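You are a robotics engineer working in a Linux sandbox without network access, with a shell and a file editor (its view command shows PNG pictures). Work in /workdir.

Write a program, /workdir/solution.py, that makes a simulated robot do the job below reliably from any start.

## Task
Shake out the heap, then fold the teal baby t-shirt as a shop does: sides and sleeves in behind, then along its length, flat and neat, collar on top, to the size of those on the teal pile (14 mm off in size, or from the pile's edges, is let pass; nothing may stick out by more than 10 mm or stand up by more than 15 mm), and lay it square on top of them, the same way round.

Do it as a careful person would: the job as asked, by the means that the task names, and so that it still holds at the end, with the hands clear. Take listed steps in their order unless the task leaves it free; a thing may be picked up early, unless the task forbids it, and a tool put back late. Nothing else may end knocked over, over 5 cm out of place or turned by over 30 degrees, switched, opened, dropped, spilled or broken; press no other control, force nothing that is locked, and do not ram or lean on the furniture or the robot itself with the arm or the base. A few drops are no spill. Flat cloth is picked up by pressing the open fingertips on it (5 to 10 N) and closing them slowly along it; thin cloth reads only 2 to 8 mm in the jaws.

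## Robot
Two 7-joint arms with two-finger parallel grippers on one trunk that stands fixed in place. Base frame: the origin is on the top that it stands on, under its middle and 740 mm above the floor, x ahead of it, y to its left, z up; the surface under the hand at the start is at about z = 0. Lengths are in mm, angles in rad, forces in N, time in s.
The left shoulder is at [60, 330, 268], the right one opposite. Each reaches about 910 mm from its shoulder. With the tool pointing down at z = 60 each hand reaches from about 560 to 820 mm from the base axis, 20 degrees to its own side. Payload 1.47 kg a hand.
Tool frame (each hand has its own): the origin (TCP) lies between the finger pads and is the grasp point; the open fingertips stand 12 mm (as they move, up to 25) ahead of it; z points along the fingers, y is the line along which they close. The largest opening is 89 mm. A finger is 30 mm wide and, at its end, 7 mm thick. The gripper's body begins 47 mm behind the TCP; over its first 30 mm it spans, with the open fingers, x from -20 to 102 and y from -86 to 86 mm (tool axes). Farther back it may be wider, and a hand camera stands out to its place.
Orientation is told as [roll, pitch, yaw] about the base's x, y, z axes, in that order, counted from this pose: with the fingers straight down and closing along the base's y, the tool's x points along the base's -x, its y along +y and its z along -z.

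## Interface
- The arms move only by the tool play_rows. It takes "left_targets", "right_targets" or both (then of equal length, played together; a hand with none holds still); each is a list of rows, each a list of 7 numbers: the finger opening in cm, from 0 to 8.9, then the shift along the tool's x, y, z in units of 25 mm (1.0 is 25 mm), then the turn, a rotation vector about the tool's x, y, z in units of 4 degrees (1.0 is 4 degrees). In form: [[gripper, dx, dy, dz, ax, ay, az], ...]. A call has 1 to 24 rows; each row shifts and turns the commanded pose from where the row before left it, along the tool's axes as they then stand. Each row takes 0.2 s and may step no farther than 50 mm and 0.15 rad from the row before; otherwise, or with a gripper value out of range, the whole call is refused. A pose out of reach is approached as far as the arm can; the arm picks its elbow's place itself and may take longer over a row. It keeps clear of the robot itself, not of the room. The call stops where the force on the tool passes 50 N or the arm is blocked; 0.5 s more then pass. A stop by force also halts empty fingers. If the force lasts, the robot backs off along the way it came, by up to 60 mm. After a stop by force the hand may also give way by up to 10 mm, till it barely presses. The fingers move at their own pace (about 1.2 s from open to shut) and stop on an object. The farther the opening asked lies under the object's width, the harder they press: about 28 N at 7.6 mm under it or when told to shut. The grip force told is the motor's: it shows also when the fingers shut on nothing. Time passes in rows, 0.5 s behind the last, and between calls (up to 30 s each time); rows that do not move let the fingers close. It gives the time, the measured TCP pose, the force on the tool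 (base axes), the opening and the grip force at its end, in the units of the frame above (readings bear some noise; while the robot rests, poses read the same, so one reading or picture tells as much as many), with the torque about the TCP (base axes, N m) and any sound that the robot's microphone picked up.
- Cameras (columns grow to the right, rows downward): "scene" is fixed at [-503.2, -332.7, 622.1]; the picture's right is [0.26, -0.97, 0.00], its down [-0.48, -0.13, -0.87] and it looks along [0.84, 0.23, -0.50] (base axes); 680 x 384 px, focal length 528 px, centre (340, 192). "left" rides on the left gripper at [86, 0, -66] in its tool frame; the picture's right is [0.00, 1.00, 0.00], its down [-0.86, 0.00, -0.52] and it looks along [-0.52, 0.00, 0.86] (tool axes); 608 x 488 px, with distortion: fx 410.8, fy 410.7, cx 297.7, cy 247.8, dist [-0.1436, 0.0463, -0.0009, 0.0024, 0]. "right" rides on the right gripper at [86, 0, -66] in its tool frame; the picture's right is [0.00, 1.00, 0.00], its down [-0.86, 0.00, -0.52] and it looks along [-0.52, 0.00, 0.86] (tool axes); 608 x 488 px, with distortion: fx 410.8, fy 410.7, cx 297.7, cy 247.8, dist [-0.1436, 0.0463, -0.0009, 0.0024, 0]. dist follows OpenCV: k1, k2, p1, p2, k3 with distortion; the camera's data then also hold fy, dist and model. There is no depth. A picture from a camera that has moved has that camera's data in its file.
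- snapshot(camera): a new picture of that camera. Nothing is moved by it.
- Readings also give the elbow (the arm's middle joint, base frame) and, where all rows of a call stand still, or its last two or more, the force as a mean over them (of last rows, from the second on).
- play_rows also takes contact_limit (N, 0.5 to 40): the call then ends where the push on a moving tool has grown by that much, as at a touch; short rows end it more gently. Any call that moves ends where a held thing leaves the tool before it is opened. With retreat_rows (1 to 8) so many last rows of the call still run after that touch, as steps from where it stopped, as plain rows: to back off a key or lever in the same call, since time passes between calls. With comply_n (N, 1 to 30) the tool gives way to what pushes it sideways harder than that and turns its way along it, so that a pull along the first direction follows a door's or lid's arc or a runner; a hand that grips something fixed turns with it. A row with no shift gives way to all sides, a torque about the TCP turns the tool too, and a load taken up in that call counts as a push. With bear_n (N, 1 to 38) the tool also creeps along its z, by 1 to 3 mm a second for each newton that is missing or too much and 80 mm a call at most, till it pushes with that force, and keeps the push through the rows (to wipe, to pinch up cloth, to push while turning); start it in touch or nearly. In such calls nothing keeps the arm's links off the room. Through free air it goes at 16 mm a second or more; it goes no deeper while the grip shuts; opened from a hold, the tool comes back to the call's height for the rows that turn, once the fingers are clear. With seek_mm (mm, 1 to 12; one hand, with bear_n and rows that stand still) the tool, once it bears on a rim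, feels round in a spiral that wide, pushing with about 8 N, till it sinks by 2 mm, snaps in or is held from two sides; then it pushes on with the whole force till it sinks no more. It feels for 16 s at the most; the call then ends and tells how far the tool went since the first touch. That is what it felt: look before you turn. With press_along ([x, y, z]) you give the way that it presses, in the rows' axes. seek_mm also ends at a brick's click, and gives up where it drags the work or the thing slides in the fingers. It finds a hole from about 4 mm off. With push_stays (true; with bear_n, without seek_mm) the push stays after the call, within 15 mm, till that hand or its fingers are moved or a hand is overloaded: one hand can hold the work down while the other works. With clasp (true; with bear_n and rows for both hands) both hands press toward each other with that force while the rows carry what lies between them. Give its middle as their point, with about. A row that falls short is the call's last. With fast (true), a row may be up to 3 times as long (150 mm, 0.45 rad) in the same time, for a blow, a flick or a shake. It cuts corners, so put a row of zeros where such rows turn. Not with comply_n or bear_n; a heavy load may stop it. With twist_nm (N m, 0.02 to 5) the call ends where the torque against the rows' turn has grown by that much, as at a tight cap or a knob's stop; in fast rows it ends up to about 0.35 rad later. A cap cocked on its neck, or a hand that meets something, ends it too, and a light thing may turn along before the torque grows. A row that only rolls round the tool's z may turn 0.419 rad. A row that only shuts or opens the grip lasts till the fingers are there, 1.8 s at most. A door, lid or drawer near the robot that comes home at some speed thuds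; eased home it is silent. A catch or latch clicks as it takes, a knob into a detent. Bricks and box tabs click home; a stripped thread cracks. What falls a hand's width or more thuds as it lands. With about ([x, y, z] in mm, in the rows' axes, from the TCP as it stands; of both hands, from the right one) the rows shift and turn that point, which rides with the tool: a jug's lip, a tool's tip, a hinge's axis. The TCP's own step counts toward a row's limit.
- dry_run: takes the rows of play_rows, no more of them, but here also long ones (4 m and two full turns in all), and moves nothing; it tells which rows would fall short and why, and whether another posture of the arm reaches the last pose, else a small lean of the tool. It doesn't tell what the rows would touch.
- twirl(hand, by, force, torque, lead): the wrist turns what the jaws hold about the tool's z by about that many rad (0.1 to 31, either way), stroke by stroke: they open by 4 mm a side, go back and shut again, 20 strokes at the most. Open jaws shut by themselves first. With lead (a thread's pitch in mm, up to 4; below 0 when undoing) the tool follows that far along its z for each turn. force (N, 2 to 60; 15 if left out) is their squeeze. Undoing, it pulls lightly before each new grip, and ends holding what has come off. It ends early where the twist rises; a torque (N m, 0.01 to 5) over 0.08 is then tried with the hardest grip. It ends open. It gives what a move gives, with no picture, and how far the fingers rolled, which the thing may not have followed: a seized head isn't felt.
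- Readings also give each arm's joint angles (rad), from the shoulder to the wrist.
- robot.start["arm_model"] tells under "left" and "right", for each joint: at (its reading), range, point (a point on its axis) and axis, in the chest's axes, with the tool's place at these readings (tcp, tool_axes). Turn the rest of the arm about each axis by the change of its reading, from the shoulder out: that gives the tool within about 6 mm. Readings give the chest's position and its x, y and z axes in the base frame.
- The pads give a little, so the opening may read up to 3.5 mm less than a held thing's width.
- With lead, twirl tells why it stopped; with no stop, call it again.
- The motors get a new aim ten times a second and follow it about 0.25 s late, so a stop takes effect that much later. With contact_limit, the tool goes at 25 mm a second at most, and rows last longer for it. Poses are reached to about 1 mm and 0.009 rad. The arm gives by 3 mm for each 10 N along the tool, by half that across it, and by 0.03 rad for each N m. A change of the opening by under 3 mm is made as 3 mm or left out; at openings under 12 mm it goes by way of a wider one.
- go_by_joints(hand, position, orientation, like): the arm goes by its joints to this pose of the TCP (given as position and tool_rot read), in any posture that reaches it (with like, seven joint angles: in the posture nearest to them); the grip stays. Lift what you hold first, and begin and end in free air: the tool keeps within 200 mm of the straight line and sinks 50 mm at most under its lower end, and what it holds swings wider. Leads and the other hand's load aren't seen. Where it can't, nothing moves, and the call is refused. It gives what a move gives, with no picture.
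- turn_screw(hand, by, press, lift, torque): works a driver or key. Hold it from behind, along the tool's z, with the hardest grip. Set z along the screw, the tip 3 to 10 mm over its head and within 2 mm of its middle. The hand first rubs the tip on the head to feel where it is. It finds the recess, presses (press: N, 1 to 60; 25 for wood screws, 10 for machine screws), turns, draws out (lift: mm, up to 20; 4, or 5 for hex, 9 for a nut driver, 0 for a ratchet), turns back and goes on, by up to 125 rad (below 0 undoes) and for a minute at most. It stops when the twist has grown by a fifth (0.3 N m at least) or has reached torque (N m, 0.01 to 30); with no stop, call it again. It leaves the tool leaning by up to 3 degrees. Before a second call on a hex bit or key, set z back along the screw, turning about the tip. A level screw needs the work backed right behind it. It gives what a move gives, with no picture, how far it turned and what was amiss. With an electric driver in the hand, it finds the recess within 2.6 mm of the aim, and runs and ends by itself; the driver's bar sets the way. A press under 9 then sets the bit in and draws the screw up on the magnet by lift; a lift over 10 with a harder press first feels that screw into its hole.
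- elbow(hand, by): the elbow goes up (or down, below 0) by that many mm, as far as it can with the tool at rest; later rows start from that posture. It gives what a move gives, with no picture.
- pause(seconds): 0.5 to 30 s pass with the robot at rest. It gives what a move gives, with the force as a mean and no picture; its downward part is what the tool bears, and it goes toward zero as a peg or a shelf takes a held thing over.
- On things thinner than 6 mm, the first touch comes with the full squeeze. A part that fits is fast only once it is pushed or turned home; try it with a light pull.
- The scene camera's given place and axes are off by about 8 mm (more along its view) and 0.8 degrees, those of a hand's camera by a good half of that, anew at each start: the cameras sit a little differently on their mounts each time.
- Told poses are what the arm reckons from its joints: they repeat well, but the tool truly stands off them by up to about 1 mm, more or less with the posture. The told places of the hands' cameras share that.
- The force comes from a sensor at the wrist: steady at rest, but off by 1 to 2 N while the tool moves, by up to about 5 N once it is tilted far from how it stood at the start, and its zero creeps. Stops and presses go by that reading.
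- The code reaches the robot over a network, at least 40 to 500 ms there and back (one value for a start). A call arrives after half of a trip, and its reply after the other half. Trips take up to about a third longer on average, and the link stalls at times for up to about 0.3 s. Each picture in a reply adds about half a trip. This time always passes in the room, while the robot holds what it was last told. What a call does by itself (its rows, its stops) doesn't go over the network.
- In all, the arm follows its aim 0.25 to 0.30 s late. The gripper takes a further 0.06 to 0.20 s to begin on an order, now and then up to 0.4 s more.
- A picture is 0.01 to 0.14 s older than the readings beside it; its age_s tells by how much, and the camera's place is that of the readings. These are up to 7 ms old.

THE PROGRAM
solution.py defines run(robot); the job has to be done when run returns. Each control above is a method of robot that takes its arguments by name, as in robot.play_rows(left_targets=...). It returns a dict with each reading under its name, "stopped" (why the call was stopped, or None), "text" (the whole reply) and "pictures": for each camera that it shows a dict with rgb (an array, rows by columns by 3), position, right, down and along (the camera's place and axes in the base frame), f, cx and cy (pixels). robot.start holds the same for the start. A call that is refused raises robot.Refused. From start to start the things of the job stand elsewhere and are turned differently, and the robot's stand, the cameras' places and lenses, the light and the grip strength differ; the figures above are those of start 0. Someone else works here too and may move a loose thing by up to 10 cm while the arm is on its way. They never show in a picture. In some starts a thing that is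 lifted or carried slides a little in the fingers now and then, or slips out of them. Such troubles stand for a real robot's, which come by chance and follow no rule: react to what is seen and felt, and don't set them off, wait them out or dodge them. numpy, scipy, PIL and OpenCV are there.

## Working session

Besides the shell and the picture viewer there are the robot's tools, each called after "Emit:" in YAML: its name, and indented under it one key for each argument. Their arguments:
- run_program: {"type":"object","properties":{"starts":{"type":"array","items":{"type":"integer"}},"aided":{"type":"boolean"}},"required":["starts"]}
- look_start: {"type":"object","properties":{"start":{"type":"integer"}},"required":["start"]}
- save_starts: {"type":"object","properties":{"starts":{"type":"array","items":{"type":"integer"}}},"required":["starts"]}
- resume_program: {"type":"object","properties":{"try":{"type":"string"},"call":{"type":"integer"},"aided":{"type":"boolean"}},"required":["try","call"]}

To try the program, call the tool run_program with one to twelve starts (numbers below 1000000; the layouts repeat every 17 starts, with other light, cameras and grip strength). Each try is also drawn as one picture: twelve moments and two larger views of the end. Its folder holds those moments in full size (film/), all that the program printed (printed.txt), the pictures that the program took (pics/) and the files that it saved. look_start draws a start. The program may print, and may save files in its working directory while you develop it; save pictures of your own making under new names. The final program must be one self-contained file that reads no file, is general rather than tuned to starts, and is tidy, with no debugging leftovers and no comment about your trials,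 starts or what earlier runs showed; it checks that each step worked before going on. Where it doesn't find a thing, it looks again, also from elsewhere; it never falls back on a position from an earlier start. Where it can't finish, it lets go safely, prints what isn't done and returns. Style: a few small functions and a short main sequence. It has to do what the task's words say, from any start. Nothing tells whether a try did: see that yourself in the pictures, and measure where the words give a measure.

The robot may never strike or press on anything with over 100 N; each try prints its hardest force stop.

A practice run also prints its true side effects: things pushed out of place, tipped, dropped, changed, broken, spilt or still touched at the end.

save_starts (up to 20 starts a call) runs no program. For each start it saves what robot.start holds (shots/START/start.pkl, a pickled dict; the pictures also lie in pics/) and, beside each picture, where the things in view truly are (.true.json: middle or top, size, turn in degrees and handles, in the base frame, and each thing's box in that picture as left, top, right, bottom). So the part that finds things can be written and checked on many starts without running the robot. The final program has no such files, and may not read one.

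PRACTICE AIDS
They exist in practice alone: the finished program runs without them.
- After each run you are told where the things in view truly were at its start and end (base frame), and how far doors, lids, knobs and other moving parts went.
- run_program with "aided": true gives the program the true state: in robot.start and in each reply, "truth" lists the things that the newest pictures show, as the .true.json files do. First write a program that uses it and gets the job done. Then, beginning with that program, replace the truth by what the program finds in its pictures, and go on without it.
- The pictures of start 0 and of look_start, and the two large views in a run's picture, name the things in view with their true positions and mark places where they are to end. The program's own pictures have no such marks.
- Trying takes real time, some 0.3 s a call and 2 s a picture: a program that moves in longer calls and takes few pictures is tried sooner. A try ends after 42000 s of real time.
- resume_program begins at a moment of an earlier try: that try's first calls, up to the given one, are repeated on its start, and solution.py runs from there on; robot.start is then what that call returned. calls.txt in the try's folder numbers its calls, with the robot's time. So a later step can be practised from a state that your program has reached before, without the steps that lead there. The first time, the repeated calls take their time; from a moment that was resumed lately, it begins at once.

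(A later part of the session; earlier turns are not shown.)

```bash
cd /workdir/dev; cat p1_motion.py p3_cell.py
```

```text
from itertools import permutations, product

import cv2
import numpy as np
from scipy.ndimage import distance_transform_edt, gaussian_filter1d, map_coordinates, maximum_filter1d
from scipy.optimize import least_squares
from scipy.spatial.transform import Rotation

# Lengths are in mm and angles in degrees. A hand's pose is [x, y, z, yaw, tilt, opening]:
# its camera looks toward the heading `yaw`, and the more steeply down the greater the tilt.
HANDS = ("left", "right")
SIDE = {"left": 1, "right": -1}
BASE = {"left": np.array([60.0, 330.0]), "right": np.array([60.0, -330.0])}
CAMERA = np.array([86.0, 0.0, -66.0])
OPEN = 89.0
# Spheres (x, y, z, radius) that cover a hand, in its tool frame.
HAND_SHAPE = np.array([[0, 0, 0, 20], [0, 0, -75, 55], [88, 0, -68, 28], [-15, 0, -125, 48], [0, 0, -180, 45]])
# The robot's mast and arm bases as upright cylinders (x, y, radius, height).
POSTS = np.array([[0, 0, 25, 600], [0, 0, 50, 70], [48, 0, 32, 105], [60, 330, 60, 330], [60, -330, 60, 330]])

# The flat shirt's outline as (distance from the hem, distance from the middle line).
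HALF_PATTERN = np.array([[0, 126], [188, 129], [182, 168], [245, 205], [298, 114], [320, 65], [336, 45]])
PATTERN = np.vstack([HALF_PATTERN, [[324, 0]], HALF_PATTERN[::-1] * [1, -1]]).astype(float)
HEM, LENGTH = 252.0, 336.0


class Setback(Exception):
    """A step did not work as planned."""


# ---------------------------------------------------------------- geometry

def norm(v):
    return np.linalg.norm(v, axis=-1)


def unit(v):
    return np.asarray(v, float) / max(norm(v), 1e-9)


def heading(v):
    return np.degrees(np.arctan2(v[1], v[0]))


def direction(angle):
    return np.array([np.cos(np.radians(angle)), np.sin(np.radians(angle))])


def across(v):
    return np.array([-v[1], v[0]])


def wrap(angle, period=360):
    return (angle + period / 2) % period - period / 2


def tool_axes(yaw, tilt):
    return Rotation.from_euler("yz", [tilt, yaw], degrees=True).as_matrix() @ np.diag([-1.0, 1.0, -1.0])


def tip(opening):
    """How far the fingertips stand ahead of the TCP."""
    return np.sqrt(52.3 ** 2 - (opening / 2 - 10) ** 2) - 26.9


def easy_yaw(hand, at):
    """The yaw at which the wrist is in the middle of its range."""
    return 180 + heading(np.asarray(at)[:2] - BASE[hand])


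def wrist_yaw(hand, at, yaw, period=360):
    return easy_yaw(hand, at) + wrap(yaw - easy_yaw(hand, at), period)


def pose(at, z, yaw, opening, tilt=0.0):
    return np.array([at[0], at[1], z, yaw, tilt, opening], float)


def view_pose(at, height, yaw=180.0, tilt=20.0):
    """The pose that puts the hand's camera at this height over a point."""
    tcp = np.array([at[0], at[1], height]) - tool_axes(yaw, tilt) @ CAMERA
    return pose(tcp, tcp[2], yaw, OPEN, tilt)


def park_pose(hand):
    return pose(BASE[hand] + [200, 130 * SIDE[hand]], 340, 180, OPEN)


def arc(hand, start, goal, count):
    """Poses on the way from one to another that bends round the arm's base."""
    ends = np.array([start[:2], goal[:2]]) - BASE[hand]
    way = np.linspace(start, goal, count + 1)
    way[:, :2] = BASE[hand] + (np.linspace(*norm(ends), count + 1) * direction(np.linspace(*heading(ends.T), count + 1))).T
    return way[1:]


def spheres(p):
    return p[:3] + HAND_SHAPE[:, :3] @ tool_axes(p[3], p[4]).T


def reach_margin(hand, p):
    """By how many mm, or degrees of the wrist, a pose lies inside the arm's range."""
    wrist = p[:3] - 269 * tool_axes(p[3], p[4])[:, 2]
    span = np.hypot(norm(wrist[:2] - BASE[hand]) - 76, wrist[2] - 268)
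    mast = norm(np.linspace(BASE[hand], p[:2], 25)).min() - 75
    return min(span - 138, 645 - span, mast, 2 * (171 - abs(p[3] - easy_yaw(hand, p))))


def within_reach(hand, p):
    """The pose, leaned about its fingertips if it lies too near the arm's base."""
    if reach_margin(hand, p) > 8:
        return p
    leaned = [p + [*(0.43 * tilt * direction(p[3])), 0.17 * abs(tilt), 0, tilt, 0] for tilt in (0, 4, -4, 8, -8)]
    return max(leaned, key=lambda q: min(reach_margin(hand, q), 8))


def post_margin(p, posts=POSTS):
    centres = spheres(p)[:, None]
    beside = norm(centres[..., :2] - posts[:, :2]) - posts[:, 2]
    above = np.maximum(centres[..., 2] - posts[:, 3], 0)
    return (np.hypot(np.maximum(beside, 0), above) - HAND_SHAPE[:, 3:]).min()


def pair_margin(left, right):
    """The gap between the two hands, or between the two arms seen from above."""
    hands = norm(spheres(left)[:, None] - spheres(right)) - HAND_SHAPE[:, 3] - HAND_SHAPE[:, 3:]
    arms = [np.linspace(BASE[hand], p[:2], 25) for hand, p in zip(HANDS, (left, right))]
    return min(hands.min(), norm(arms[0][:, None] - arms[1]).min() - 90)


# ---------------------------------------------------------------- motion

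class Arms:
    """Moves both hands through waypoints and keeps track of their commanded poses."""

    def __init__(self, robot):
        self.robot, self.reading = robot, robot.start
        self.at, self.frame = {}, {}
        for hand in HANDS:
            where = self.reading[hand + "_position"]
            self.at[hand] = pose(where, 0, easy_yaw(hand, where), 0)
            self.sync(hand)
            self.at[hand][5] = self.opening(hand) if self.opening(hand) > 15 else 0

    def opening(self, hand):
        return self.reading[hand + "_gripper_width"]

    def force(self, hand):
        return np.array(self.reading[hand + "_ft_force"])

    def sync(self, hand):
        """Take the measured pose as the commanded one."""
        turn = Rotation.from_euler("xyz", self.reading[hand + "_tool_rot"])
        _, tilt, yaw = turn.as_euler("xyz", degrees=True)
        at = self.at[hand]
        at[:5] = *self.reading[hand + "_position"], at[3] + wrap(yaw - at[3]), tilt
        self.frame[hand] = turn.as_matrix() @ tool_axes(0, 0)

    def rows(self, hand, poses):
        rows = []
        for p in poses:
            frame, to = self.frame[hand], tool_axes(p[3], p[4])
            shift = frame.T @ (p[:3] - self.at[hand][:3]) / 25
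            turn = Rotation.from_matrix(frame.T @ to).as_rotvec(degrees=True) / 4
            rows.append([float(v) for v in (np.clip(p[5] / 10, 0, 8.9), *shift, *turn)])
            self.at[hand], self.frame[hand] = p.copy(), to
        return rows

    def move(self, paths, step=45.0, **options):
        """Play the hands' waypoints together, in rows of at most `step` mm."""
        paths = {h: [self.at[h], *np.atleast_2d(np.array(p, float))] for h, p in paths.items()}
        count = max(len(p) for p in paths.values())
        paths = {h: np.array(p + [p[-1]] * (count - len(p))) for h, p in paths.items()}
        turn = 20.0 if step > 49 else 7.5
        times = []
        for i in range(count - 1):
            legs = np.array([p[i + 1] - p[i] for p in paths.values()])
            n = max(1, int(np.ceil(max(norm(legs[:, :3]).max() / step, norm(legs[:, 3:5]).max() / turn))))
            times += list(i + np.arange(1, n + 1) / n)
        if step > 49:
            options["fast"] = True
        for first in range(0, len(times), 24):
            rows = {h + "_targets": self.rows(h, np.array([np.interp(times[first:first + 24], range(count), c)
                                                           for c in p.T]).T) for h, p in paths.items()}
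            self.reading = self.robot.play_rows(**rows, **options)
            if not self.arrived(paths, "contact_limit" in options):
                break

    def arrived(self, hands, may_touch):
        stopped = self.reading["stopped"]
        for hand in hands:
            miss = norm(self.reading[hand + "_position"] - self.at[hand][:3])
            if stopped or miss > 4 + 0.4 * norm(self.force(hand)):
                self.sync(hand)
                if not stopped and miss > 15:
                    stopped = f"the {hand} hand fell short by {miss:.0f} mm"
        if stopped and not (may_touch and "as was asked" in stopped):
            raise Setback(stopped)
        return not stopped

    def shifted(self, hand, dx=0.0, dy=0.0, dz=0.0, opening=None):
        p = self.at[hand] + [dx, dy, dz, 0, 0, 0]
        p[5] = p[5] if opening is None else opening
        return p



# ---------------------------------------------------------------- the robot at its table

def raised(poses, heights):
    return {hand: poses[hand] + [0, 0, max(0, z - poses[hand][2]), 0, 0, 0] for hand, z in zip(HANDS, heights)}


class Cell(Arms):
    """The arms with their cameras and what they know of the table."""

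    MAP_CENTRE, MAP_HALF = np.array([260.0, -100.0]), (380, 720)

    def __init__(self, robot):
        super().__init__(robot)
        self.mount = {hand: np.zeros(6) for hand in HANDS}
        self.map_origin = self.MAP_CENTRE - self.MAP_HALF
        self.table = self.room = self.spot = self.shirt_at = self.pile_at = None

    def picture(self, hand):
        return remounted(self.robot.snapshot(camera=hand)["pictures"][hand], self.mount[hand])

    def travel(self, goals):
        """Go to these poses by the safest route through free air; a hand without one keeps out of the way."""
        parks = {hand: park_pose(hand) for hand in HANDS}
        goals = {**parks, **goals}
        routes = [[goals]]
        for heights in ((280, 280), (280, 430), (430, 280)):
            up, aside, over = (raised(poses, heights) for poses in (self.at, parks, goals))
            routes += [[up, over, goals], [up, aside, over, goals]]
        for stage in min(routes, key=self.risk):
            change = np.abs([stage[hand] - self.at[hand] for hand in HANDS])
            count = int(np.ceil(max(norm(change[:, :3]).max() / 75, change[:, 3].max() / 18, change[:, 5].max() / 100)))
            if count:
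                self.swing(stage, count)

    def swing(self, stage, count):
        try:
            self.move({hand: arc(hand, self.at[hand], stage[hand], count) for hand in HANDS}, step=120)
        except Setback:
            if self.reading["stopped"]:
                raise
            self.move({hand: arc(hand, self.at[hand], stage[hand], 2 * count) for hand in HANDS})

    def risk(self, route):
        margins = []
        for start, goal in zip([self.at] + route, route):
            if norm([goal[hand] - start[hand] for hand in HANDS]).max() > 1:
                margins += self.margins({hand: arc(hand, start[hand], goal[hand], 12) for hand in HANDS})
        return np.sum(np.minimum(np.subtract(margins, 15), 0) ** 2) + 300 * len(route)

    def margins(self, plan):
        """The room that the hands have along their tracks: to things, to the ends of their reach, to each other."""
        room = [min(reach_margin(hand, p), self.clearance(p)) for hand in plan for p in plan[hand]]
        count = len(room) // len(plan)
        return room + list(map(pair_margin, *(plan.get(hand, [park_pose(hand)] * count) for hand in HANDS)))

    def pieces(self, picture, near, z):
        """The pieces of cloth on the table that a picture shows, the nearest to a point first."""
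        view = TopView(picture, near, z, (330, 400))
        pieces = [Cloth(view, c) for c in outlines(grow(grow(view.teal, 2), -2))]
        return sorted((c for c in pieces if sample(self.table, c.centre - self.map_origin)),
                      key=lambda c: norm(c.centre - near))

    def find(self, near, z=2.0, height=520):
        """The piece of cloth nearest to a point; it is looked for from several places."""
        for attempt in range(5):
            hand = "left" if near[1] > -100 else "right"
            over = np.clip(near, [190, -750], [400, 450]) + 70 * (attempt > 1) * direction(120 * attempt)
            self.travel({hand: view_pose(over, min(height + 60 * attempt, 560), 180 + 25 * SIDE[hand] * (attempt % 2))})
            for cloth in self.pieces(self.picture(hand), near, z)[:1]:
                near = cloth.centre
                if cloth.whole or attempt == 4:
                    return cloth
        raise Setback("the cloth is not to be seen")

    def find_shirt(self, z=2.0, height=520):
        cloth = self.find(self.shirt_at, z, height)
        self.shirt_at = cloth.centre
        return cloth

    def relief(self, at, floor):
        """Two pictures from side by side, and the height of everything round a point."""
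        hand, pictures = "left" if at[1] > -100 else "right", []
        for aside in (45, -45):
            self.travel({hand: view_pose(np.maximum(at + [25, aside], [190, -750]), floor + 315, 180, 24)})
            pictures.append(self.picture(hand))
        return Relief(pictures, at, floor)

    def posts(self):
        return np.vstack([POSTS, [*self.pile_at, 115, 50]])

    def clearance(self, p):
        """The gap between a hand and what stands on the table, which is taken to lean away upward."""
        if self.room is None:
            return post_margin(p)
        fingers = Frame(p[:2], direction(p[3])).place(list(product((-15, 15), (-p[5] / 2 - 7, p[5] / 2 + 7))))
        centres = np.vstack([spheres(p), np.c_[fingers, [p[2] - 25] * 4]])
        room = sample(self.room, centres[:, :2] - self.map_origin) - np.r_[HAND_SHAPE[:, 3], [3] * 4]
        return min(post_margin(p, self.posts()), (room + 0.33 * centres[:, 2] + 3 * np.maximum(centres[:, 2] - 320, 0)).min())

    def assign(self, *choices):
        """Give each track of the best choice the hand, and the way round, that leave the most room."""
        plans = []
        for rank, tracks in enumerate(choices):
            for hands, turns in product(permutations(HANDS, len(tracks)), product((0, 180), repeat=len(tracks))):
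                plan = {hand: np.array(track) for hand, track in zip(hands, tracks)}
                for (hand, track), turn in zip(plan.items(), turns):
                    middle = track.mean(0)
                    track[:, 3] += wrist_yaw(hand, middle, middle[3] + turn) - middle[3]
                    track[:] = [within_reach(hand, p) for p in track]
                margins = self.margins(plan)
                plans.append((min(margins), np.minimum(margins, 40).mean() - 0.005 * sum(turns) - 2 * rank, plan))
        least, _, plan = max(plans, key=lambda p: 3 * min(p[0], 10) + p[1])
        self.least, self.best = least, plan
        return plan if least > -8 else None

    def pinch(self, plan, slide=(0, 0)):
        """Set the open fingertips on the cloth at each track's first pose and close them along it."""
        self.travel({hand: track[0] + [0, 0, 105, 0, 0, 0] for hand, track in plan.items()})
        paths = {}
        for hand, track in plan.items():
            down, width = track[0], track[0, 5]
            paths[hand] = [down + [0, 0, dz, 0, 0, 0] for dz in (4, 0, 0)]
            for share in (0.2, 0.4, 0.6, 1.0):
                left = width * (1 - share)
                paths[hand].append(down + [*np.multiply(slide, share), tip(left) - tip(width), 0, 0, left - width])
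        self.move(paths, step=12)
        self.check_hold(plan)

    def check_hold(self, hands):
        if any(self.opening(hand) < 1.1 for hand in hands):
            raise Setback("there is no cloth in the jaws")

    def carry(self, plan, step=45.0):
        self.move({hand: track[1:] for hand, track in plan.items()}, step)
        self.check_hold(plan)

    def press(self, hand, at, yaw, height, opening=OPEN, force=8):
        """Set the fingertips down on cloth that stands at most this high."""
        self.travel({hand: pose(at, tip(opening) + height + 50, yaw, opening)})
        self.move({hand: self.shifted(hand, dz=-50)}, step=12)
        self.move({hand: self.shifted(hand, dz=-44)}, step=4, contact_limit=force)

    def release(self, hands, opening=35):
        self.move({hand: self.shifted(hand, opening=opening) for hand in hands})
        self.move({hand: self.shifted(hand, dz=110) for hand in hands})


def survey(cell):
    """Look the table over, calibrate the cameras, and find the heap, the pile and room to work."""
    stations = [([280, 100], [280, -520], 520, 180), ([280, 210], [280, -330], 420, 95),
                ([430, 120], [430, -300], 480, 265), ([280, 330], [280, -150], 520, 180)]
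    pictures, views = {hand: [] for hand in HANDS}, []
    for *places, height, yaw in stations:
        cell.travel({hand: view_pose(at, height, yaw) for hand, at in zip(HANDS, places)})
        for hand in HANDS:
            pictures[hand].append(cell.robot.snapshot(camera=hand)["pictures"][hand])
    for hand, y in zip(HANDS, (150, -350)):
        cell.mount[hand] = mount_error(pictures[hand], np.array([260, y]))
        views += [TopView(remounted(p, cell.mount[hand]), cell.MAP_CENTRE, 2, cell.MAP_HALF) for p in pictures[hand]]
    bare = [view.bare_table() for view in views]
    votes = np.sum(bare, axis=0)
    cell.table = filled(cv2.convexHull(np.concatenate(outlines(votes > 0, 20000)))[:, 0], votes.shape)
    teal = opened(np.any([view.teal for view in views], axis=0) & (votes == 0), 6)
    pieces = [c for c in outlines(teal) if cell.table[filled(c, votes.shape)].mean() > 0.7]
    if len(pieces) < 2:
        raise Setback("the shirt and the pile are not both to be seen")
    heap, pile = sorted(pieces[:2], key=lambda c: cv2.contourArea(c) / np.prod(cv2.minAreaRect(c)[1]))
    cell.shirt_at, cell.pile_at = heap.mean(0) + cell.map_origin, pile.mean(0) + cell.map_origin
    clear_below = 2 * votes >= np.sum([view.seen & ~view.teal for view in views], axis=0).clip(1)
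    clear_above = np.any([view.raised(mask | view.teal, 70) for view, mask in zip(views, bare)], axis=0)
    cloth = grow(filled(heap, votes.shape) | filled(pile, votes.shape), 12)
    cell.room = -depth_map(grow(grow(clear_below & clear_above | cloth, 14), -14))
    cell.spot = work_spot(cell)


def work_spot(cell):
    """The middle of the best place to spread the shirt, with its length along x."""
    spots = np.array(list(product(range(200, 330, 2), range(-120, 140, 4))), float)
    shape = PATTERN - [LENGTH / 2, 0]
    rim = np.vstack([shape, -shape, [[-LENGTH / 2, 0], [LENGTH / 2, 0]]])
    places = spots[:, None] + rim
    posts = (norm(places[:, :, None] - cell.posts()[:, :2]) - cell.posts()[:, 2]).min(2)
    room = np.minimum(sample(cell.room, places - cell.map_origin), posts).min(1)
    return spots[np.argmax(np.minimum(room, 25) - 1.5 * np.abs(spots[:, 1]))]
```

```bash
cd /workdir/dev; cat p2_vision.py
```

```text
# ---------------------------------------------------------------- seeing

def project(picture, points):
    """Pixel places of points in the base frame."""
    rays = (points - picture["position"]) @ camera_axes(picture)
    x, y = rays[..., 0] / rays[..., 2], rays[..., 1] / rays[..., 2]
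    k1, k2, p1, p2, _ = picture["dist"]
    r2 = x * x + y * y
    scale = np.where((rays[..., 2] > 1) & (r2 < 1.5), 1 + k1 * r2 + k2 * r2 * r2, 1e3)
    u = picture["cx"] + picture["f"] * (x * scale + 2 * p1 * x * y + p2 * (r2 + 2 * x * x))
    v = picture["cy"] + picture["fy"] * (y * scale + 2 * p2 * x * y + p1 * (r2 + 2 * y * y))
    return u.astype(np.float32), v.astype(np.float32)


def camera_axes(picture):
    return np.array([picture[name] for name in ("right", "down", "along")]).T


def remounted(picture, error):
    """The picture with its camera shifted and turned by `error`, given in the camera's axes."""
    axes = camera_axes(picture)
    right, down, along = (axes @ Rotation.from_rotvec(error[3:], degrees=True).as_matrix()).T
    return dict(picture, position=picture["position"] + axes @ error[:3], right=right, down=down, along=along)


class TopView:
    """A picture redrawn on the level z, one pixel to the mm: pixel = (x, y) - origin."""

    def __init__(self, picture, centre, z=2.0, half=(330, 330)):
        self.picture, self.origin, self.level = picture, np.round(centre[:2]) - half, z
        x, y = np.meshgrid(*(first + np.arange(2 * h) for first, h in zip(self.origin, half)))
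        u, v = project(picture, np.dstack([x, y, np.full(x.shape, z)]))
        rgb = np.ascontiguousarray(picture["rgb"])
        self.rgb = cv2.remap(rgb, u, v, cv2.INTER_LINEAR)
        fingers = cv2.blur(rgb.max(2), (5, 5)) < 55
        fingers[:rgb.shape[0] * 2 // 3] = False
        clear = ~grow(opened(fingers, 5), 6)
        self.seen = grow(cv2.remap(clear.astype(np.uint8), u, v, cv2.INTER_NEAREST), -2)
        smooth = cv2.GaussianBlur(self.rgb.astype(np.float32), (0, 0), 1.2)
        self.light = smooth.mean(2)
        red, green, blue = np.moveaxis(smooth / (3 * self.light[..., None] + 15), 2, 0)
        self.yellowness = (red + green) / 2 - blue
        wood = (green - red)[self.seen & (self.yellowness > 0.07)]
        self.greenness = green - red - (np.median(wood) if len(wood) else -0.07)
        self.teal = self.seen & (self.greenness > 0.095)

    def grain(self, scale=6):
        """Local contrast, free of shading."""
        level = np.log(self.light + 10)
        return level - cv2.GaussianBlur(level, (0, 0), scale)

    def bare_table(self):
        rough = cv2.blur(np.abs(self.grain()), (13, 13)) > 0.05
        return opened(self.seen & (self.greenness < 0.04) & (self.yellowness > 0.04) & ~rough, 8)

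    def raised(self, mask, z):
        """Where the lines of sight onto a mask pass through the level z."""
        *foot, height = self.picture["position"] - [*self.origin, 0]
        shrink = cv2.getRotationMatrix2D(tuple(foot), 0, 1 - z / height)
        return cv2.warpAffine(mask.astype(np.uint8), shrink, mask.shape[::-1]) > 0


def grow(mask, by):
    """Widen a mask by some mm, or shrink it if `by` is negative."""
    disc = cv2.getStructuringElement(cv2.MORPH_ELLIPSE, (2 * abs(by) + 1,) * 2)
    return (cv2.dilate if by > 0 else cv2.erode)(mask.astype(np.uint8), disc) > 0


def opened(mask, by):
    return grow(grow(mask, -by), by)


def outlines(mask, least=6000):
    found = cv2.findContours(mask.astype(np.uint8), cv2.RETR_EXTERNAL, cv2.CHAIN_APPROX_NONE)[0]
    return sorted((c[:, 0] for c in found if cv2.contourArea(c) > least), key=cv2.contourArea, reverse=True)


def filled(polygon, shape):
    return cv2.fillPoly(np.zeros(shape, np.uint8), [np.round(polygon).astype(np.int32)], 1) > 0


def depth_map(mask):
    """How far each pixel lies outside a mask (negative: inside)."""
    return distance_transform_edt(~mask) - distance_transform_edt(mask)


def sample(image, places):
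    x, y = np.moveaxis(np.round(places).astype(int), -1, 0)
    return image[np.clip(y, 0, image.shape[0] - 1), np.clip(x, 0, image.shape[1] - 1)]


def mount_error(pictures, centre):
    """Find how a hand's camera sits on its mount, so that the table agrees in all its pictures."""
    error = np.zeros(6)
    for _ in range(2):
        views = [TopView(remounted(p, error), centre, 0) for p in pictures]
        layers = [(v.grain(), grow(v.bare_table(), -26)) for v in views]
        pairs = [(a, b, matches(*layers[a], *layers[b])) for a in range(len(views)) for b in range(a)]
        pairs = [(views[a].picture, views[b].picture, m + np.tile(views[0].origin, 2)) for a, b, m in pairs if len(m)]

        def misfit(change):
            gaps = [landing(a, m[:, :2], change) - landing(b, m[:, 2:], change) for a, b, m in pairs]
            return np.concatenate([g.ravel() for g in gaps] + [(error + change) / np.repeat([4, 0.5], 3)])

        error = error + least_squares(misfit, np.zeros(6), loss="cauchy").x
    return error


def matches(first, first_ok, second, second_ok, size=24, reach=22):
    """Places (x1, y1, x2, y2) at which the same patch of wood shows in two top views."""
    found, edge = [], size + reach
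    for y, x in np.argwhere((first_ok & second_ok)[edge:-edge:20, edge:-edge:20]) * 20 + edge:
        score = cv2.matchTemplate(second[y - edge:y + edge, x - edge:x + edge],
                                  first[y - size:y + size, x - size:x + size], cv2.TM_CCOEFF_NORMED)
        _, best, _, (dx, dy) = cv2.minMaxLoc(score)
        if best > 0.45:
            found.append([x, y, x + dx - reach, y + dy - reach])
    return np.array(found, float)


def landing(picture, places, change):
    """Where the rays through these places on the table land once the camera is remounted."""
    moved = remounted(picture, change)
    rays = (np.c_[places, np.zeros(len(places))] - picture["position"]) @ camera_axes(picture) @ camera_axes(moved).T
    return (moved["position"] - rays * moved["position"][2] / rays[:, 2:])[:, :2]


class Cloth:
    """The silhouette of one piece of teal cloth in a top view."""

    def __init__(self, view, contour):
        self.view, self.mask = view, filled(contour, view.seen.shape)
        self.whole = not (grow(self.mask, 3) & ~view.seen).any()
        self.area = self.mask.sum()
        self.points = np.argwhere(self.mask)[::7, ::-1] + view.origin
        self.centre = self.points.mean(0)
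        self.yellow = np.argwhere(self.mask & (view.yellowness > 0.13))[:, ::-1] + view.origin
        self.face_up = len(self.yellow) > 150
        loop = contour[::1 if cv2.contourArea(contour, True) > 0 else -1] + view.origin
        run = np.cumsum(norm(loop - np.roll(loop, 1, 0)))
        self.outline = np.array([np.interp(np.arange(0, run[-1], 2.0), run, c) for c in loop.T]).T
        self.stitched = self.stitching() > 0.03

    def corners(self, arm=15):
        """Convex corners as (place on the outline, inward direction, turn), the sharpest first."""
        before = self.outline - np.roll(self.outline, arm, 0)
        after = np.roll(self.outline, -arm, 0) - self.outline
        turn = wrap(heading(after.T) - heading(before.T))
        peak = (turn == maximum_filter1d(turn, 2 * arm - 5, mode="wrap")) & (turn > 35)
        order = sorted(np.flatnonzero(peak), key=lambda i: -turn[i])
        return [(i, unit(unit(after[i]) - unit(before[i])), turn[i]) for i in order]

    def stitching(self):
        """For each place on the outline, how clearly a stitched line runs a finger's width inside it."""
        smooth = gaussian_filter1d(self.outline, 5, axis=0, mode="wrap")
        ahead = np.roll(smooth, -5, 0) - np.roll(smooth, 5, 0)
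        inward = (across(ahead.T) / norm(ahead)).T
        places = smooth[:, None] + inward[:, None] * np.arange(4, 29)[:, None] - self.view.origin
        shade = gaussian_filter1d(map_coordinates(self.view.grain(), places.T[::-1], order=1), 6, mode="wrap")
        return (np.minimum(shade[:-10], shade[10:]) - shade[5:-5]).max(0)

    def hem(self):
        """The hem's two corners, with the cloth on their left: a straight, stitched edge of the right length."""
        best, ends = 0.74, None
        for (i, _, _), (j, _, _) in permutations([c for c in self.corners() if c[2] < 115], 2):
            places = (i + np.arange((j - i) % len(self.outline) + 1)) % len(self.outline)
            edge = self.outline[places] - self.outline[i]
            share = norm(edge[-1]) / HEM
            straight = np.abs(edge @ across(unit(edge[-1]))).max() < (26 if share > 0.9 else 12)
            if straight and 0.75 < share < 1.06 and self.stitched[places].mean() > best:
                best, ends = self.stitched[places].mean(), self.outline[[i, j]]
        self.hem_score = best
        return ends

    def nearest(self, places):
        """The points of the outline that lie nearest to some places."""
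        return self.outline[norm(self.outline - np.array(places)[:, None]).argmin(1)]


class Relief:
    """The height of the surface round a point: the level at which two pictures of it agree."""

    def __init__(self, pictures, centre, floor):
        self.pictures, self.origin = pictures, np.round(centre) - 130
        levels, scores = floor + np.arange(-9, 63, 1.5), []
        for z in levels:
            views = [TopView(p, centre, z, (130, 130)) for p in pictures]
            first, second = (view.grain(3) * grow(view.seen, -8) for view in views)
            both, *own = (cv2.GaussianBlur(a, (0, 0), 4) for a in (first * second, first ** 2, second ** 2))
            scores.append(both / np.sqrt(own[0] * own[1] + 1e-12))
        self.height, self.sure = levels[np.argmax(scores, 0)], opened(np.max(scores, 0) > 0.65, 5)

    def within(self, frame, size):
        """The measured points (x, y, z) inside a rectangle."""
        points = np.c_[np.argwhere(self.sure)[:, ::-1] + self.origin, self.height[self.sure]]
        return points[(np.abs(frame.local(points[:, :2])) < np.divide(size, 2)).all(1)]


class Frame:
    """A shirt's own axes: `along` runs from the hem to the collar."""

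    def __init__(self, origin, along):
        self.origin, self.along, self.side = np.array(origin, float), unit(along), across(unit(along))

    def place(self, local):
        return self.origin + np.array(local, float) @ [self.along, self.side]

    def local(self, place):
        return (place - self.origin) @ np.transpose([self.along, self.side])


def fit_pattern(cloth, guess, lowest=-131, highest=131):
    """Fit the part of the shirt's outline between two distances from its middle line to a silhouette."""
    depth = depth_map(cloth.mask)
    rim = np.concatenate([np.linspace(a, b, int(norm(b - a) / 6), False)
                          for a, b in zip(PATTERN, np.roll(PATTERN, -1, 0))])
    rim = rim[(rim[:, 1] > lowest) & (rim[:, 1] < highest)]

    def gaps(fit):
        places = Frame(fit[:2], direction(fit[2])).place(rim) - cloth.view.origin
        return map_coordinates(depth, places.T[::-1], order=1, mode="nearest")

    fit = least_squares(gaps, [*guess.origin, heading(guess.along)], loss="soft_l1", f_scale=3).x
    return Frame(fit[:2], direction(fit[2])), gaps(fit)


def spread_frame(cloth):
    """The axes of a shirt that lies spread along x, from the middle of its hem, and how far it is off its pattern."""
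    fits = [fit_pattern(cloth, Frame(cloth.centre - [sign * 0.53 * LENGTH, 0], [sign, 0])) for sign in (1, -1)]
    return min(((frame, np.percentile(np.abs(gaps), 92)) for frame, gaps in fits), key=lambda fit: fit[1])


def box(cloth, along):
    """The axes at the middle of the rectangle that a folded shirt fills, and its length and width."""
    angle = cv2.minAreaRect(cloth.outline.astype(np.float32))[2]
    frame = Frame(cloth.centre, direction(heading(along) + wrap(angle - heading(along), 90)))
    stations = np.linspace(-45, 45, 7)
    slope = np.polyfit(stations, [np.mean(edges(cloth, frame, at)) for at in stations], 1)[0]
    frame = Frame(cloth.centre, frame.along + slope * frame.side)
    local = frame.local(cloth.outline)
    low, high = np.median([edges(cloth, frame, at) for at in stations], axis=0)
    first, last = np.percentile(local[:, 0], [3, 99])
    return Frame(frame.place([(first + last) / 2, (low + high) / 2]), frame.along), np.array([last - first, high - low])


def edges(cloth, frame, at):
    """Where the cloth ends on either side, at this distance along the frame."""
    local = frame.local(cloth.outline)
    sides = local[np.abs(local[:, 0] - at) < 5, 1]
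    if not len(sides):
        raise Setback("the shirt is not where it should be")
    return sides.min(), sides.max()


def print_direction(cloth):
    """From the bee's body to its wings, which is the way to the collar."""
    view = cloth.view
    wings = grow(cloth.mask, -8) & ~view.teal & (view.yellowness < 0.04) & (view.light > np.median(view.light[cloth.mask]))
    wings = np.argwhere(opened(wings, 3))[:, ::-1] + view.origin
    if not cloth.face_up or len(wings) < 50:
        raise Setback("the print is not to be seen")
    return unit(wings.mean(0) - cloth.yellow.mean(0))


def patch(view, frame, half):
    """A square cut from a top view, squared to a frame."""
    matrix = np.c_[frame.along, frame.side, frame.place([-half, -half]) - view.origin]
    return cv2.warpAffine(view.grain(), matrix, (2 * half + 1,) * 2, flags=cv2.WARP_INVERSE_MAP | cv2.INTER_LINEAR)


def recognise(face, view, guess):
    """The axes of the patch `face` where it shows in a top view, and how well it matches."""
    best, found = 0, guess
    for turn in np.arange(-60, 61):
        frame = Frame(guess.origin, direction(heading(guess.along) + turn))
        _, score, _, at = cv2.minMaxLoc(cv2.matchTemplate(patch(view, frame, len(face) // 2 + 110), face, cv2.TM_CCOEFF_NORMED))
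        if score > best:
            best, found = score, Frame(frame.place(np.subtract(at, 110)), frame.along)
    return found, best
```

```bash
cd /workdir/dev; cat p4_unfold.py p5_fold.py p6_stack.py m4.py dbg.py
```

```text
# ---------------------------------------------------------------- shaking out

def grip_pose(at, yaw, opening):
    return pose(at, tip(opening) + 0.5, yaw, opening)


def shake(cell, hands):
    flicks = V["flicks"] + [(0, 0, 0)] * 3
    cell.move({hand: [cell.shifted(hand, *flick) for flick in flicks] for hand in hands}, step=145)


def lift_shake_lay(cell, plan, shaken):
    """Each track holds the grip, two poses up in the air, and the way down onto the table."""
    cell.pinch(plan)
    cell.carry({hand: track[:3] for hand, track in plan.items()})
    if shaken:
        shake(cell, plan)
    cell.carry({hand: track[2:] for hand, track in plan.items()})
    cell.release(plan)
    cell.shirt_at = cell.spot


def one_tip_plan(cell, cloth, skip):
    """Hang the shirt from a tip and draw it out on the table: another tip then lies at its far end."""
    def promise(corner):
        stitched = np.take(cloth.stitched, corner[0] + np.arange(-20, 21), mode="wrap").mean()
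        return 100 * stitched + corner[2] / 2 + norm(cloth.outline[corner[0]] - cloth.centre)

    tips = sorted(cloth.corners(), key=promise, reverse=True)
    for i, inward, _ in tips[skip % 3:] + tips:
        grip = grip_pose(cloth.outline[i] + 16 * inward, heading(inward), 36)
        yaw, choices = grip[3] + wrap(90 - grip[3], 180), []
        for side in (1, -1):
            start, end = cell.spot - [0, 165 * side], cell.spot + [0, 185 * side]
            choices.append([[grip, pose((grip[:2] + cell.spot) / 2, 300, grip[3], 0), pose(cell.spot, 440, yaw, 0),
                             pose(start, 400, yaw, 0), pose(start, 365, yaw, 0), pose(end, 34, yaw, 0)]])
        plan = cell.assign(*choices)
        if plan:
            return plan
    raise Setback("no tip of the shirt is within reach")


def two_hand_plan(cell, places, drop, span, stop):
    """Tracks that lay out what hangs `drop` mm below two grips, ending `stop` mm along x from the work spot."""
    choices, middle = [], places.mean(0)
    turn = wrap(90 - heading(places[1] - places[0]), 180)
    for inset, skew in product((0, 10, 20), (0, 15, 35, -35)):
        end = cell.spot + [stop - np.sign(stop) * inset, 0]
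        start = end - [np.sign(stop) * (drop + 8 - 1.5 * inset), 0]
        way = [(cell.spot, drop + 110), (start, drop + 60), (start, drop + 22), (end, 31)]
        choices.append([])
        for place in places:
            aside = span / 2 * direction(heading(place - middle) + turn)
            yaw = heading(middle - place) - skew * np.sign(aside[1])
            choices[-1].append([grip_pose(place, yaw, 30), pose(place + (cell.spot - middle) / 2, 0.7 * drop, yaw, 0)]
                               + [pose(at + aside, z, yaw + turn, 0) for at, z in way])
    return cell.assign(*choices)


def two_tips_plan(cell, cloth, held):
    """Take the tip that hung lowest from the last grips, and the tip that lies farthest from it."""
    hull = cv2.convexHull(cloth.outline.astype(np.float32))[:, 0]
    reach = norm(hull[:, None] - held)
    lowest = hull[np.argmax(reach.sum(1) * (reach.min(1) > 110))]
    tips = lowest, hull[norm(hull - lowest).argmax()]
    places = np.array([at + 13 * unit(cloth.points[norm(cloth.points - at) < 40].mean(0) - at) for at in tips])
    span = norm(places[1] - places[0])
    return two_hand_plan(cell, places, 245, span, 130) if span > 200 else None


def hem_plan(cell, ends):
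    """Lift the shirt by its hem and lay it down on its other face, which opens the sleeves."""
    along = unit(ends[1] - ends[0])
    places = ends + 13 * np.outer([1, -1], along) + 11 * across(along)
    return two_hand_plan(cell, places, LENGTH - 14, HEM - 28, -158 * np.sign(along[1]))


def spread_face_down(cell):
    """Shake the shirt out until it lies flat with its print underneath."""
    done, held = [], None
    for attempt in range(V["lays"]):
        cloth = cell.find_shirt()
        frame, misfit = spread_frame(cloth)
        sleeves = np.abs(np.percentile(frame.local(cloth.outline)[:, 1], [0, 100]))
        log("sleeves", sleeves.round())
        if not cloth.face_up and misfit < 15 and sleeves.min() > 188 - 9 * done.count("hem"):
            return cloth, frame
        hem = cloth.nearest(frame.place([[-20, 146], [-20, -146]])) if misfit < 20 else cloth.hem()
        way, plan = "hem", None if hem is None else hem_plan(cell, hem)
        if not plan and done and done[-3:] != ["tips"] * 3:
            way, plan = "tips", two_tips_plan(cell, cloth, held)
        if not plan:
            way, plan = "tip", one_tip_plan(cell, cloth, done.count("tip"))
        done.append(way)
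        log("WAY", way)
        lift_shake_lay(cell, plan, V["shake"] or misfit >= 20)
        held = np.array([track[-1, :2] for track in plan.values()])
    raise Setback("the shirt would not spread out flat")


# ---------------------------------------------------------------- folding

def fold_track(start, end, yaw, opening, last_z, arch=0.8):
    """A grip whose inner finger stands on `start`, and the arc that takes it over to `end`."""
    way, radius = unit(end - start), norm(end - start) / 2
    track = [grip_pose(start - way * opening / 2, yaw, opening)]
    for angle in np.linspace(0, np.pi, 9)[1:]:
        height = arch * radius * np.sin(angle) + last_z * min(1, 2 * angle / np.pi)
        track.append(pose(start + way * radius * (1 - np.cos(angle)), tip(0) + height, yaw, 0))
    return track


def fold_over(cell, plan, way):
    opening = next(iter(plan.values()))[0, 5]
    cell.pinch(plan, way * opening / 2)
    cell.carry(plan)
    cell.move({hand: [cell.shifted(hand, opening=24)] * 2 + [cell.shifted(hand, *(14 * way), 4, 24),
                                                            cell.shifted(hand, *(30 * way), 40, 24),
                                                            cell.shifted(hand, *(30 * way), 110, 24)] for hand in plan})


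def fold_side(cell, cloth, frame, side, line):
    """Turn one side and its sleeve over; `line` gives the fold's distance from the middle along the shirt."""
    local = frame.local(cloth.outline) * [1, side]
    sleeve = local[local[:, 1] > local[:, 1].max() - 12].mean(0)

    def track(along, edge, slack, last_z):
        start, end = edge - 22, 2 * line(along) - (edge - 22) + slack
        return fold_track(frame.place([along, side * start]), frame.place([along, side * end]), heading(frame.along), 28, last_z)

    arm = track(sleeve[0] - 5, sleeve[1], V["short"], V["sleeve_z"])
    seams = [track(along, np.max(side * np.array(edges(cloth, frame, along))), V["hem_short"], 7) for along in (22, 40, 58)]
    plan = cell.assign(*[(arm, seam) for seam in seams])
    if not plan:
        raise Setback("there is no room to fold a side in")
    fold_over(cell, plan, -side * frame.side)


def fold_sides(cell, cloth, frame, width):
    fold_side(cell, cloth, frame, 1, lambda along: width / 2)
    cloth = cell.find_shirt(z=4)
    frame, _ = fit_pattern(cloth, frame, highest=55)
    stations = np.arange(20, 290, 30)
    first = np.poly1d(np.polyfit(stations, [edges(cloth, frame, at)[1] for at in stations], 1))
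    log("edges", [np.round(edges(cloth, frame, at)).astype(int).tolist() for at in range(10, 310, 40)])
    fold_side(cell, cloth, frame, -1, lambda along: np.clip(width - first(along), width / 2 - 8, width / 2 + 8))
    cloth = cell.find_shirt(z=6)
    middle, size = box(cloth, frame.along)
    frame = Frame(middle.place([-size[0] / 2, 0]), middle.along)
    log("strip", size.round(), [np.round(edges(cloth, frame, at)).astype(int).tolist() for at in range(10, 310, 40)])
    return cloth, frame, size


def find_packet(cell):
    cloth = cell.find_shirt(z=12, height=330)
    return cloth, *box(cloth, print_direction(cloth))


def fold_length(cell, frame, strip, length):
    """Bring the shoulders over onto the hem. They go up first, which draws the hem in to make room."""
    held = strip[0] - 46
    end = V["drawn"] + held - 2 * (length - 46) - V["bend"]
    yaw, tracks = heading(frame.side), []
    for side in (64, -64):
        way = [(held - 4, 45), (held - 5, 90), (held - 6, 125), (0.73 * held + 0.27 * end, 120),
               (0.43 * held + 0.57 * end, 103), (end + 36, 62), (end, 20)]
        tracks.append([grip_pose(frame.place([held + 17, side]), yaw, 34)]
                      + [pose(frame.place([a, side]), tip(0) + z, yaw, 0) for a, z in way])
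    plan = cell.assign(tracks)
    if not plan:
        raise Setback("there is no room to fold the shirt in half")
    fold_over(cell, plan, -frame.along)
    cell.shirt_at = frame.place([end + length / 2 - 46, 0])
    return find_packet(cell)


# ---------------------------------------------------------------- stacking

def measure_pile(cell):
    """The axes, the size and the height of the pile's top shirt."""
    cell.pile_at = cell.find(cell.pile_at, 30, 380).centre
    relief = cell.relief(cell.pile_at, 10)
    top = np.percentile(relief.within(Frame(cell.pile_at, [1, 0]), [120, 120])[:, 2], 90)
    cloth = cell.find(cell.pile_at, top - 20, 330)
    return *box(cloth, print_direction(cloth)), top


def slide(cell, start, goal, height, force=8):
    """Press on the folded shirt with open fingers, and shift and turn it from one frame to another."""
    turn = wrap(heading(goal.along) - heading(start.along))
    plan = cell.assign(*[[np.linspace(pose(start.origin, height, yaw, OPEN), pose(goal.origin, height, yaw + turn, OPEN), 7)]
                         for yaw in heading(start.along) + np.array([90, 135, 45, 0])])
    if not plan:
        raise Setback("there is no room to turn the shirt")
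    for hand, track in plan.items():
        cell.press(hand, track[0], track[0, 3], height, force=force)
        cell.move({hand: cell.at[hand] + track[1:] - track[0]}, step=25)
        cell.move({hand: cell.shifted(hand, dz=90)})


def drag_plan(cell, packet, width, pile, top):
    """Take the packet by the side that faces the pile, draw it round the arm's base and up onto the pile."""
    side = np.sign(pile.side @ (pile.origin - packet.origin))
    base = min(BASE.values(), key=lambda at: norm(pile.origin - at))
    held, yaw = width / 2 - 34, heading(packet.along)
    turn = wrap(heading(pile.along) - yaw)
    ramp = [(-116, 92), (-71, 95), (-41, 95), (-10, 72), (16, 40)]
    climb = [pose(pile.place([0, side * (held + s)]), top + z, yaw + turn, 0) for s, z in ramp]
    start, track = packet.place([0, side * (held + 20)]), [grip_pose(packet.place([0, side * (held + 22)]), yaw, 44) + [0, 0, 1, 0, 0, 0]]
    asides = np.outer(np.arange(-72, 73, 4), across(unit(climb[0][:2] - start)))
    for share in np.linspace(0, 0.875, 8):
        options = start + share * (climb[0][:2] - start) + asides * (share > 0)
        room = np.minimum(sample(cell.room, options - cell.map_origin), 105) + 3 * np.minimum(norm(options - base) - 174, 0)
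        track.append(pose(options[np.argmax(room - 0.2 * norm(asides))], np.interp(share, (0, 0.3, 0.6), (60, 95, top + 85)),
                          yaw + turn * np.clip(2 * share - 0.8, 0, 1), 0))
    return cell.assign([track + climb]), side


def drag_onto(cell, packet, width, pile, top):
    plan, side = drag_plan(cell, packet, width, pile, top)
    if not plan:
        raise Setback("the pile is out of reach")
    cell.pinch(plan, -side * 20 * packet.side)
    cell.carry(plan, step=22)
    way = side * pile.side
    cell.move({hand: [cell.shifted(hand, *(10 * way), opening=25), cell.shifted(hand, *(22 * way), opening=45),
                      cell.shifted(hand, *(30 * way), 90, 45)] for hand in plan})


def stack(cell, packet, pile, top):
    stage = Frame(cell.spot - [10, 40], [1, 0])
    slide(cell, packet, stage, 42)
    cell.shirt_at = stage.origin
    cloth, packet, size = find_packet(cell)
    log("staged", packet.origin.round(), round(heading(packet.along)), size.round())
    face = patch(TopView(cloth.view.picture, packet.origin, 22), packet, 65)
    drag_onto(cell, packet, size[1], pile, top)
    goal = Frame(pile.origin + 5 * unit(pile.origin - packet.origin), pile.along)
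    for _ in range(3):
        cloth = cell.find(pile.origin, top + 10, 330)
        now, score = recognise(face, TopView(cloth.view.picture, pile.origin, top + 22), pile)
        turn = wrap(heading(goal.along) - heading(now.along))
        log("ON PILE", goal.local(now.origin).round(), round(turn), round(score, 2))
        if abs(turn) < 2.5 and norm(now.origin - goal.origin) < 5:
            break
        shift = goal.origin - now.origin
        slide(cell, now, Frame(goal.origin + V["play"] * unit(shift) * (norm(shift) > 4), direction(heading(goal.along) + 3 * np.sign(turn) * (abs(turn) > 2))), top + 42, V["force"])
    for k in range(3):
        relief = cell.relief(goal.origin, top)
        points = relief.within(goal, size - 16)
        peak = points[points[:, 2] >= np.percentile(points[:, 2], 99.5)]
        at = peak[norm(peak[:, :2] - np.median(peak[:, :2], axis=0)).argmin()]
        log("RELIEF", np.percentile(points[:, 2] - top, [10, 50, 90, 99.5]).round(), goal.local(at[:2]).round())
        draw_relief(relief, top)
        if k < 2:
            cell.press("right", at, wrist_yaw("right", at, heading(pile.along) + 90, 180), top + 45, 20, 10)
            cell.move({"right": cell.shifted("right", dz=90)})
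V = dict(short=8, hem_short=0, sleeve_z=10, bend=14, drawn=58, lays=8, shake=True, over=31, play=6, force=5,
         flicks=[(55, 0, 30), (-55, 0, 30), (55, 0, 30), (-55, 0, 30), (0, 0, 70), (0, 0, -50), (0, 0, 70), (0, 0, -50)])
def run(robot):
    k = int(np.argmin(norm(np.array(STARTS) - robot.start["right_position"])))
    V["shake"] = k % 2 == 0
    log(k, V)
    cell = Cell(robot)
    try:
        survey(cell)
        log("survey", cell.shirt_at, cell.pile_at, cell.spot)
        pickle.dump(dict(mount=cell.mount, table=cell.table, room=cell.room.astype(np.float16), spot=cell.spot, pile_at=cell.pile_at), open("cell.pkl", "wb"))
        pile, pile_size, top = measure_pile(cell)
        log("pile", pile.origin.round(), round(heading(pile.along)), pile_size.round(), top)
        cloth, frame = spread_face_down(cell)
        log("FLAT")
        cloth, frame, size = fold_sides(cell, cloth, frame, pile_size[1])
        cloth, packet, size = fold_length(cell, frame, size, pile_size[0])
        log("packet", size.round())
        stack(cell, packet, pile, top)
        oblique(cell, pile.origin, top)
    except Setback as e:
        print("SETBACK", e)
    print("t", cell.reading["time_s"], "real", round(time.time() - T0))

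# ---- debugging wrappers (development only)
import time, pickle
LOG = open("log.txt", "w")
T0 = time.time()
def log(*a):
    print(*a, file=LOG, flush=True)
_move = Arms.move
def _logged(self, paths, step=45.0, **o):
    try:
        _move(self, paths, step, **o)
    except Setback as e:
        log("  SETBACK", e, "|", self.reading["text"][:900].replace("\n", " "), self.reading["left_joint angles"], self.reading["right_joint angles"])
        raise
    finally:
        r = self.reading
        log("  mv t=%.1f real=%.0f" % (r["time_s"], time.time() - T0), *["%s cmd%s got%s yaw%.0f w%.1f F%s" % (h[0], np.round(np.atleast_2d(paths[h])[-1]).astype(int).tolist(), np.round(r[h + "_position"]).astype(int).tolist(), np.degrees(r[h + "_tool_rot"][2]), r[h + "_gripper_width"], np.round(r[h + "_ft_force"]).astype(int).tolist()) for h in paths], r["stopped"] or "")
Arms.move = _logged
COUNT = [0]
TRUTH = {}
_picture = Cell.picture
def _pic(self, hand):
    r = self.robot.snapshot(camera=hand)
    t = r.get("truth")
    for x in (t["things"] if isinstance(t, dict) else t or []):
        if x["name"].startswith("teal"):
            TRUTH.update(x)
            log("   truth", np.array(x["own_corners"]).astype(int).tolist(), [int(v) for v in x["neck"]], x["lies_open"], "top", x["top_z"], "corners", np.array(x["corners"]).astype(int).tolist())
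    piles = [(np.array(x["centre"]).astype(int).tolist(), int(x["yaw"] + 90)) for x in (t["things"] if isinstance(t, dict) else t or []) if x["name"].startswith("folded")]
    if piles and piles != TRUTH.get("piles"):
        TRUTH["piles"] = piles
        log("   piles", sorted(piles, key=lambda p: -p[0][2]))
    return remounted(r["pictures"][hand], self.mount[hand])
Cell.picture = _pic
def draw(cloth, tag="", marks=(), lines=(), half=260):
    v = cloth.view
    im = v.rgb[..., ::-1].copy()
    for l in lines:
        cv2.polylines(im, [np.round(np.array(l) - v.origin).astype(np.int32)], True, (255, 0, 255), 1)
    for m in marks:
        cv2.circle(im, tuple(int(c) for c in np.round(m - v.origin)), 4, (0, 0, 255), 1)
    c = np.round(cloth.centre - v.origin).astype(int)
    im = cv2.getRectSubPix(im, (2 * half, 2 * half), (float(c[0]), float(c[1])))
    COUNT[0] += 1
    cv2.imwrite("o%02d_%s.png" % (COUNT[0], tag), im.transpose(1, 0, 2)[::-1, ::-1])
def side_shot(cell, hand, tag):
    COUNT[0] += 1
    cv2.imwrite("o%02d_%s.png" % (COUNT[0], tag), cell.picture(hand)["rgb"][::-1, ::-1, ::-1])
SAVED = []
_find = Cell.find
def _found(self, near, z=2.0, height=520):
    c = _find(self, near, z, height)
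    SAVED.append((c.view.picture, c.centre, z, dict(TRUTH)))
    pickle.dump(SAVED, open("finds.pkl", "wb"))
    e = c.hem()
    f, mis = spread_frame(c)
    log("find", COUNT[0] + 1, c.centre.round(), c.area, "whole" if c.whole else "CUT", "up" if c.face_up else "", "hem", None if e is None else e.round().tolist(), round(c.hem_score, 2), "misfit", round(mis, 1))
    draw(c, "t%.0f" % self.reading["time_s"], [c.outline[i] for i, _, _ in c.corners()], ([] if e is None else [e]) + ([f.place(PATTERN)] if mis < 30 else []))
    return c
Cell.find = _found
_assign = Cell.assign
def _asg(self, *c):
    p = _assign(self, *c)
    log("  assign least %.0f" % self.least, p and {h: t[0, :4].round().tolist() for h, t in p.items()})
    return p
Cell.assign = _asg
STARTS = [[374.7, -462.1, 355.7], [433.7, -445.7, 295.3], [462.0, 34.8, 275.1], [413.5, -484.4, 287.4], [360.6, -529.4, 347.4], [367.0, -525.1, 308.3], [325.5, -423.1, 366.8], [390.4, -531.2, 339.7], [371.1, -453.5, 341.2], [383.0, -513.5, 352.3], [363.3, -536.4, 328.1], [394.2, -505.4, 332.9], [353.3, -486.7, 363.5], [356.9, -532.2, 320.0], [419.4, -484.4, 324.4], [379.1, -401.7, 312.0], [415.4, -470.9, 286.8]]
def oblique(cell, at, z):
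    """side view from the right hand"""
    yaw = 90 if at[1] > -200 else 270
    p = np.array([min(max(at[0], 275), 280), at[1] + (-150 if yaw == 90 else 170)])
    cell.travel({"right": pose(p, z + 95 + 30 * (yaw == 270), wrist_yaw("right", p, yaw), OPEN, -15)})
    side_shot(cell, "right", "side")

def draw_relief(r, floor):
    col = cv2.applyColorMap(np.clip((r.height - floor) * 6, 0, 255).astype(np.uint8), cv2.COLORMAP_JET); col[~r.sure] = 0
    COUNT[0] += 1
    cv2.imwrite("o%02d_h.png" % COUNT[0], cv2.resize(col, (520, 520)).transpose(1, 0, 2)[::-1, ::-1])
    SAVED.extend((p, r.origin + 130, floor, dict(TRUTH)) for p in r.pictures)
    pickle.dump(SAVED, open("finds.pkl", "wb"))
```

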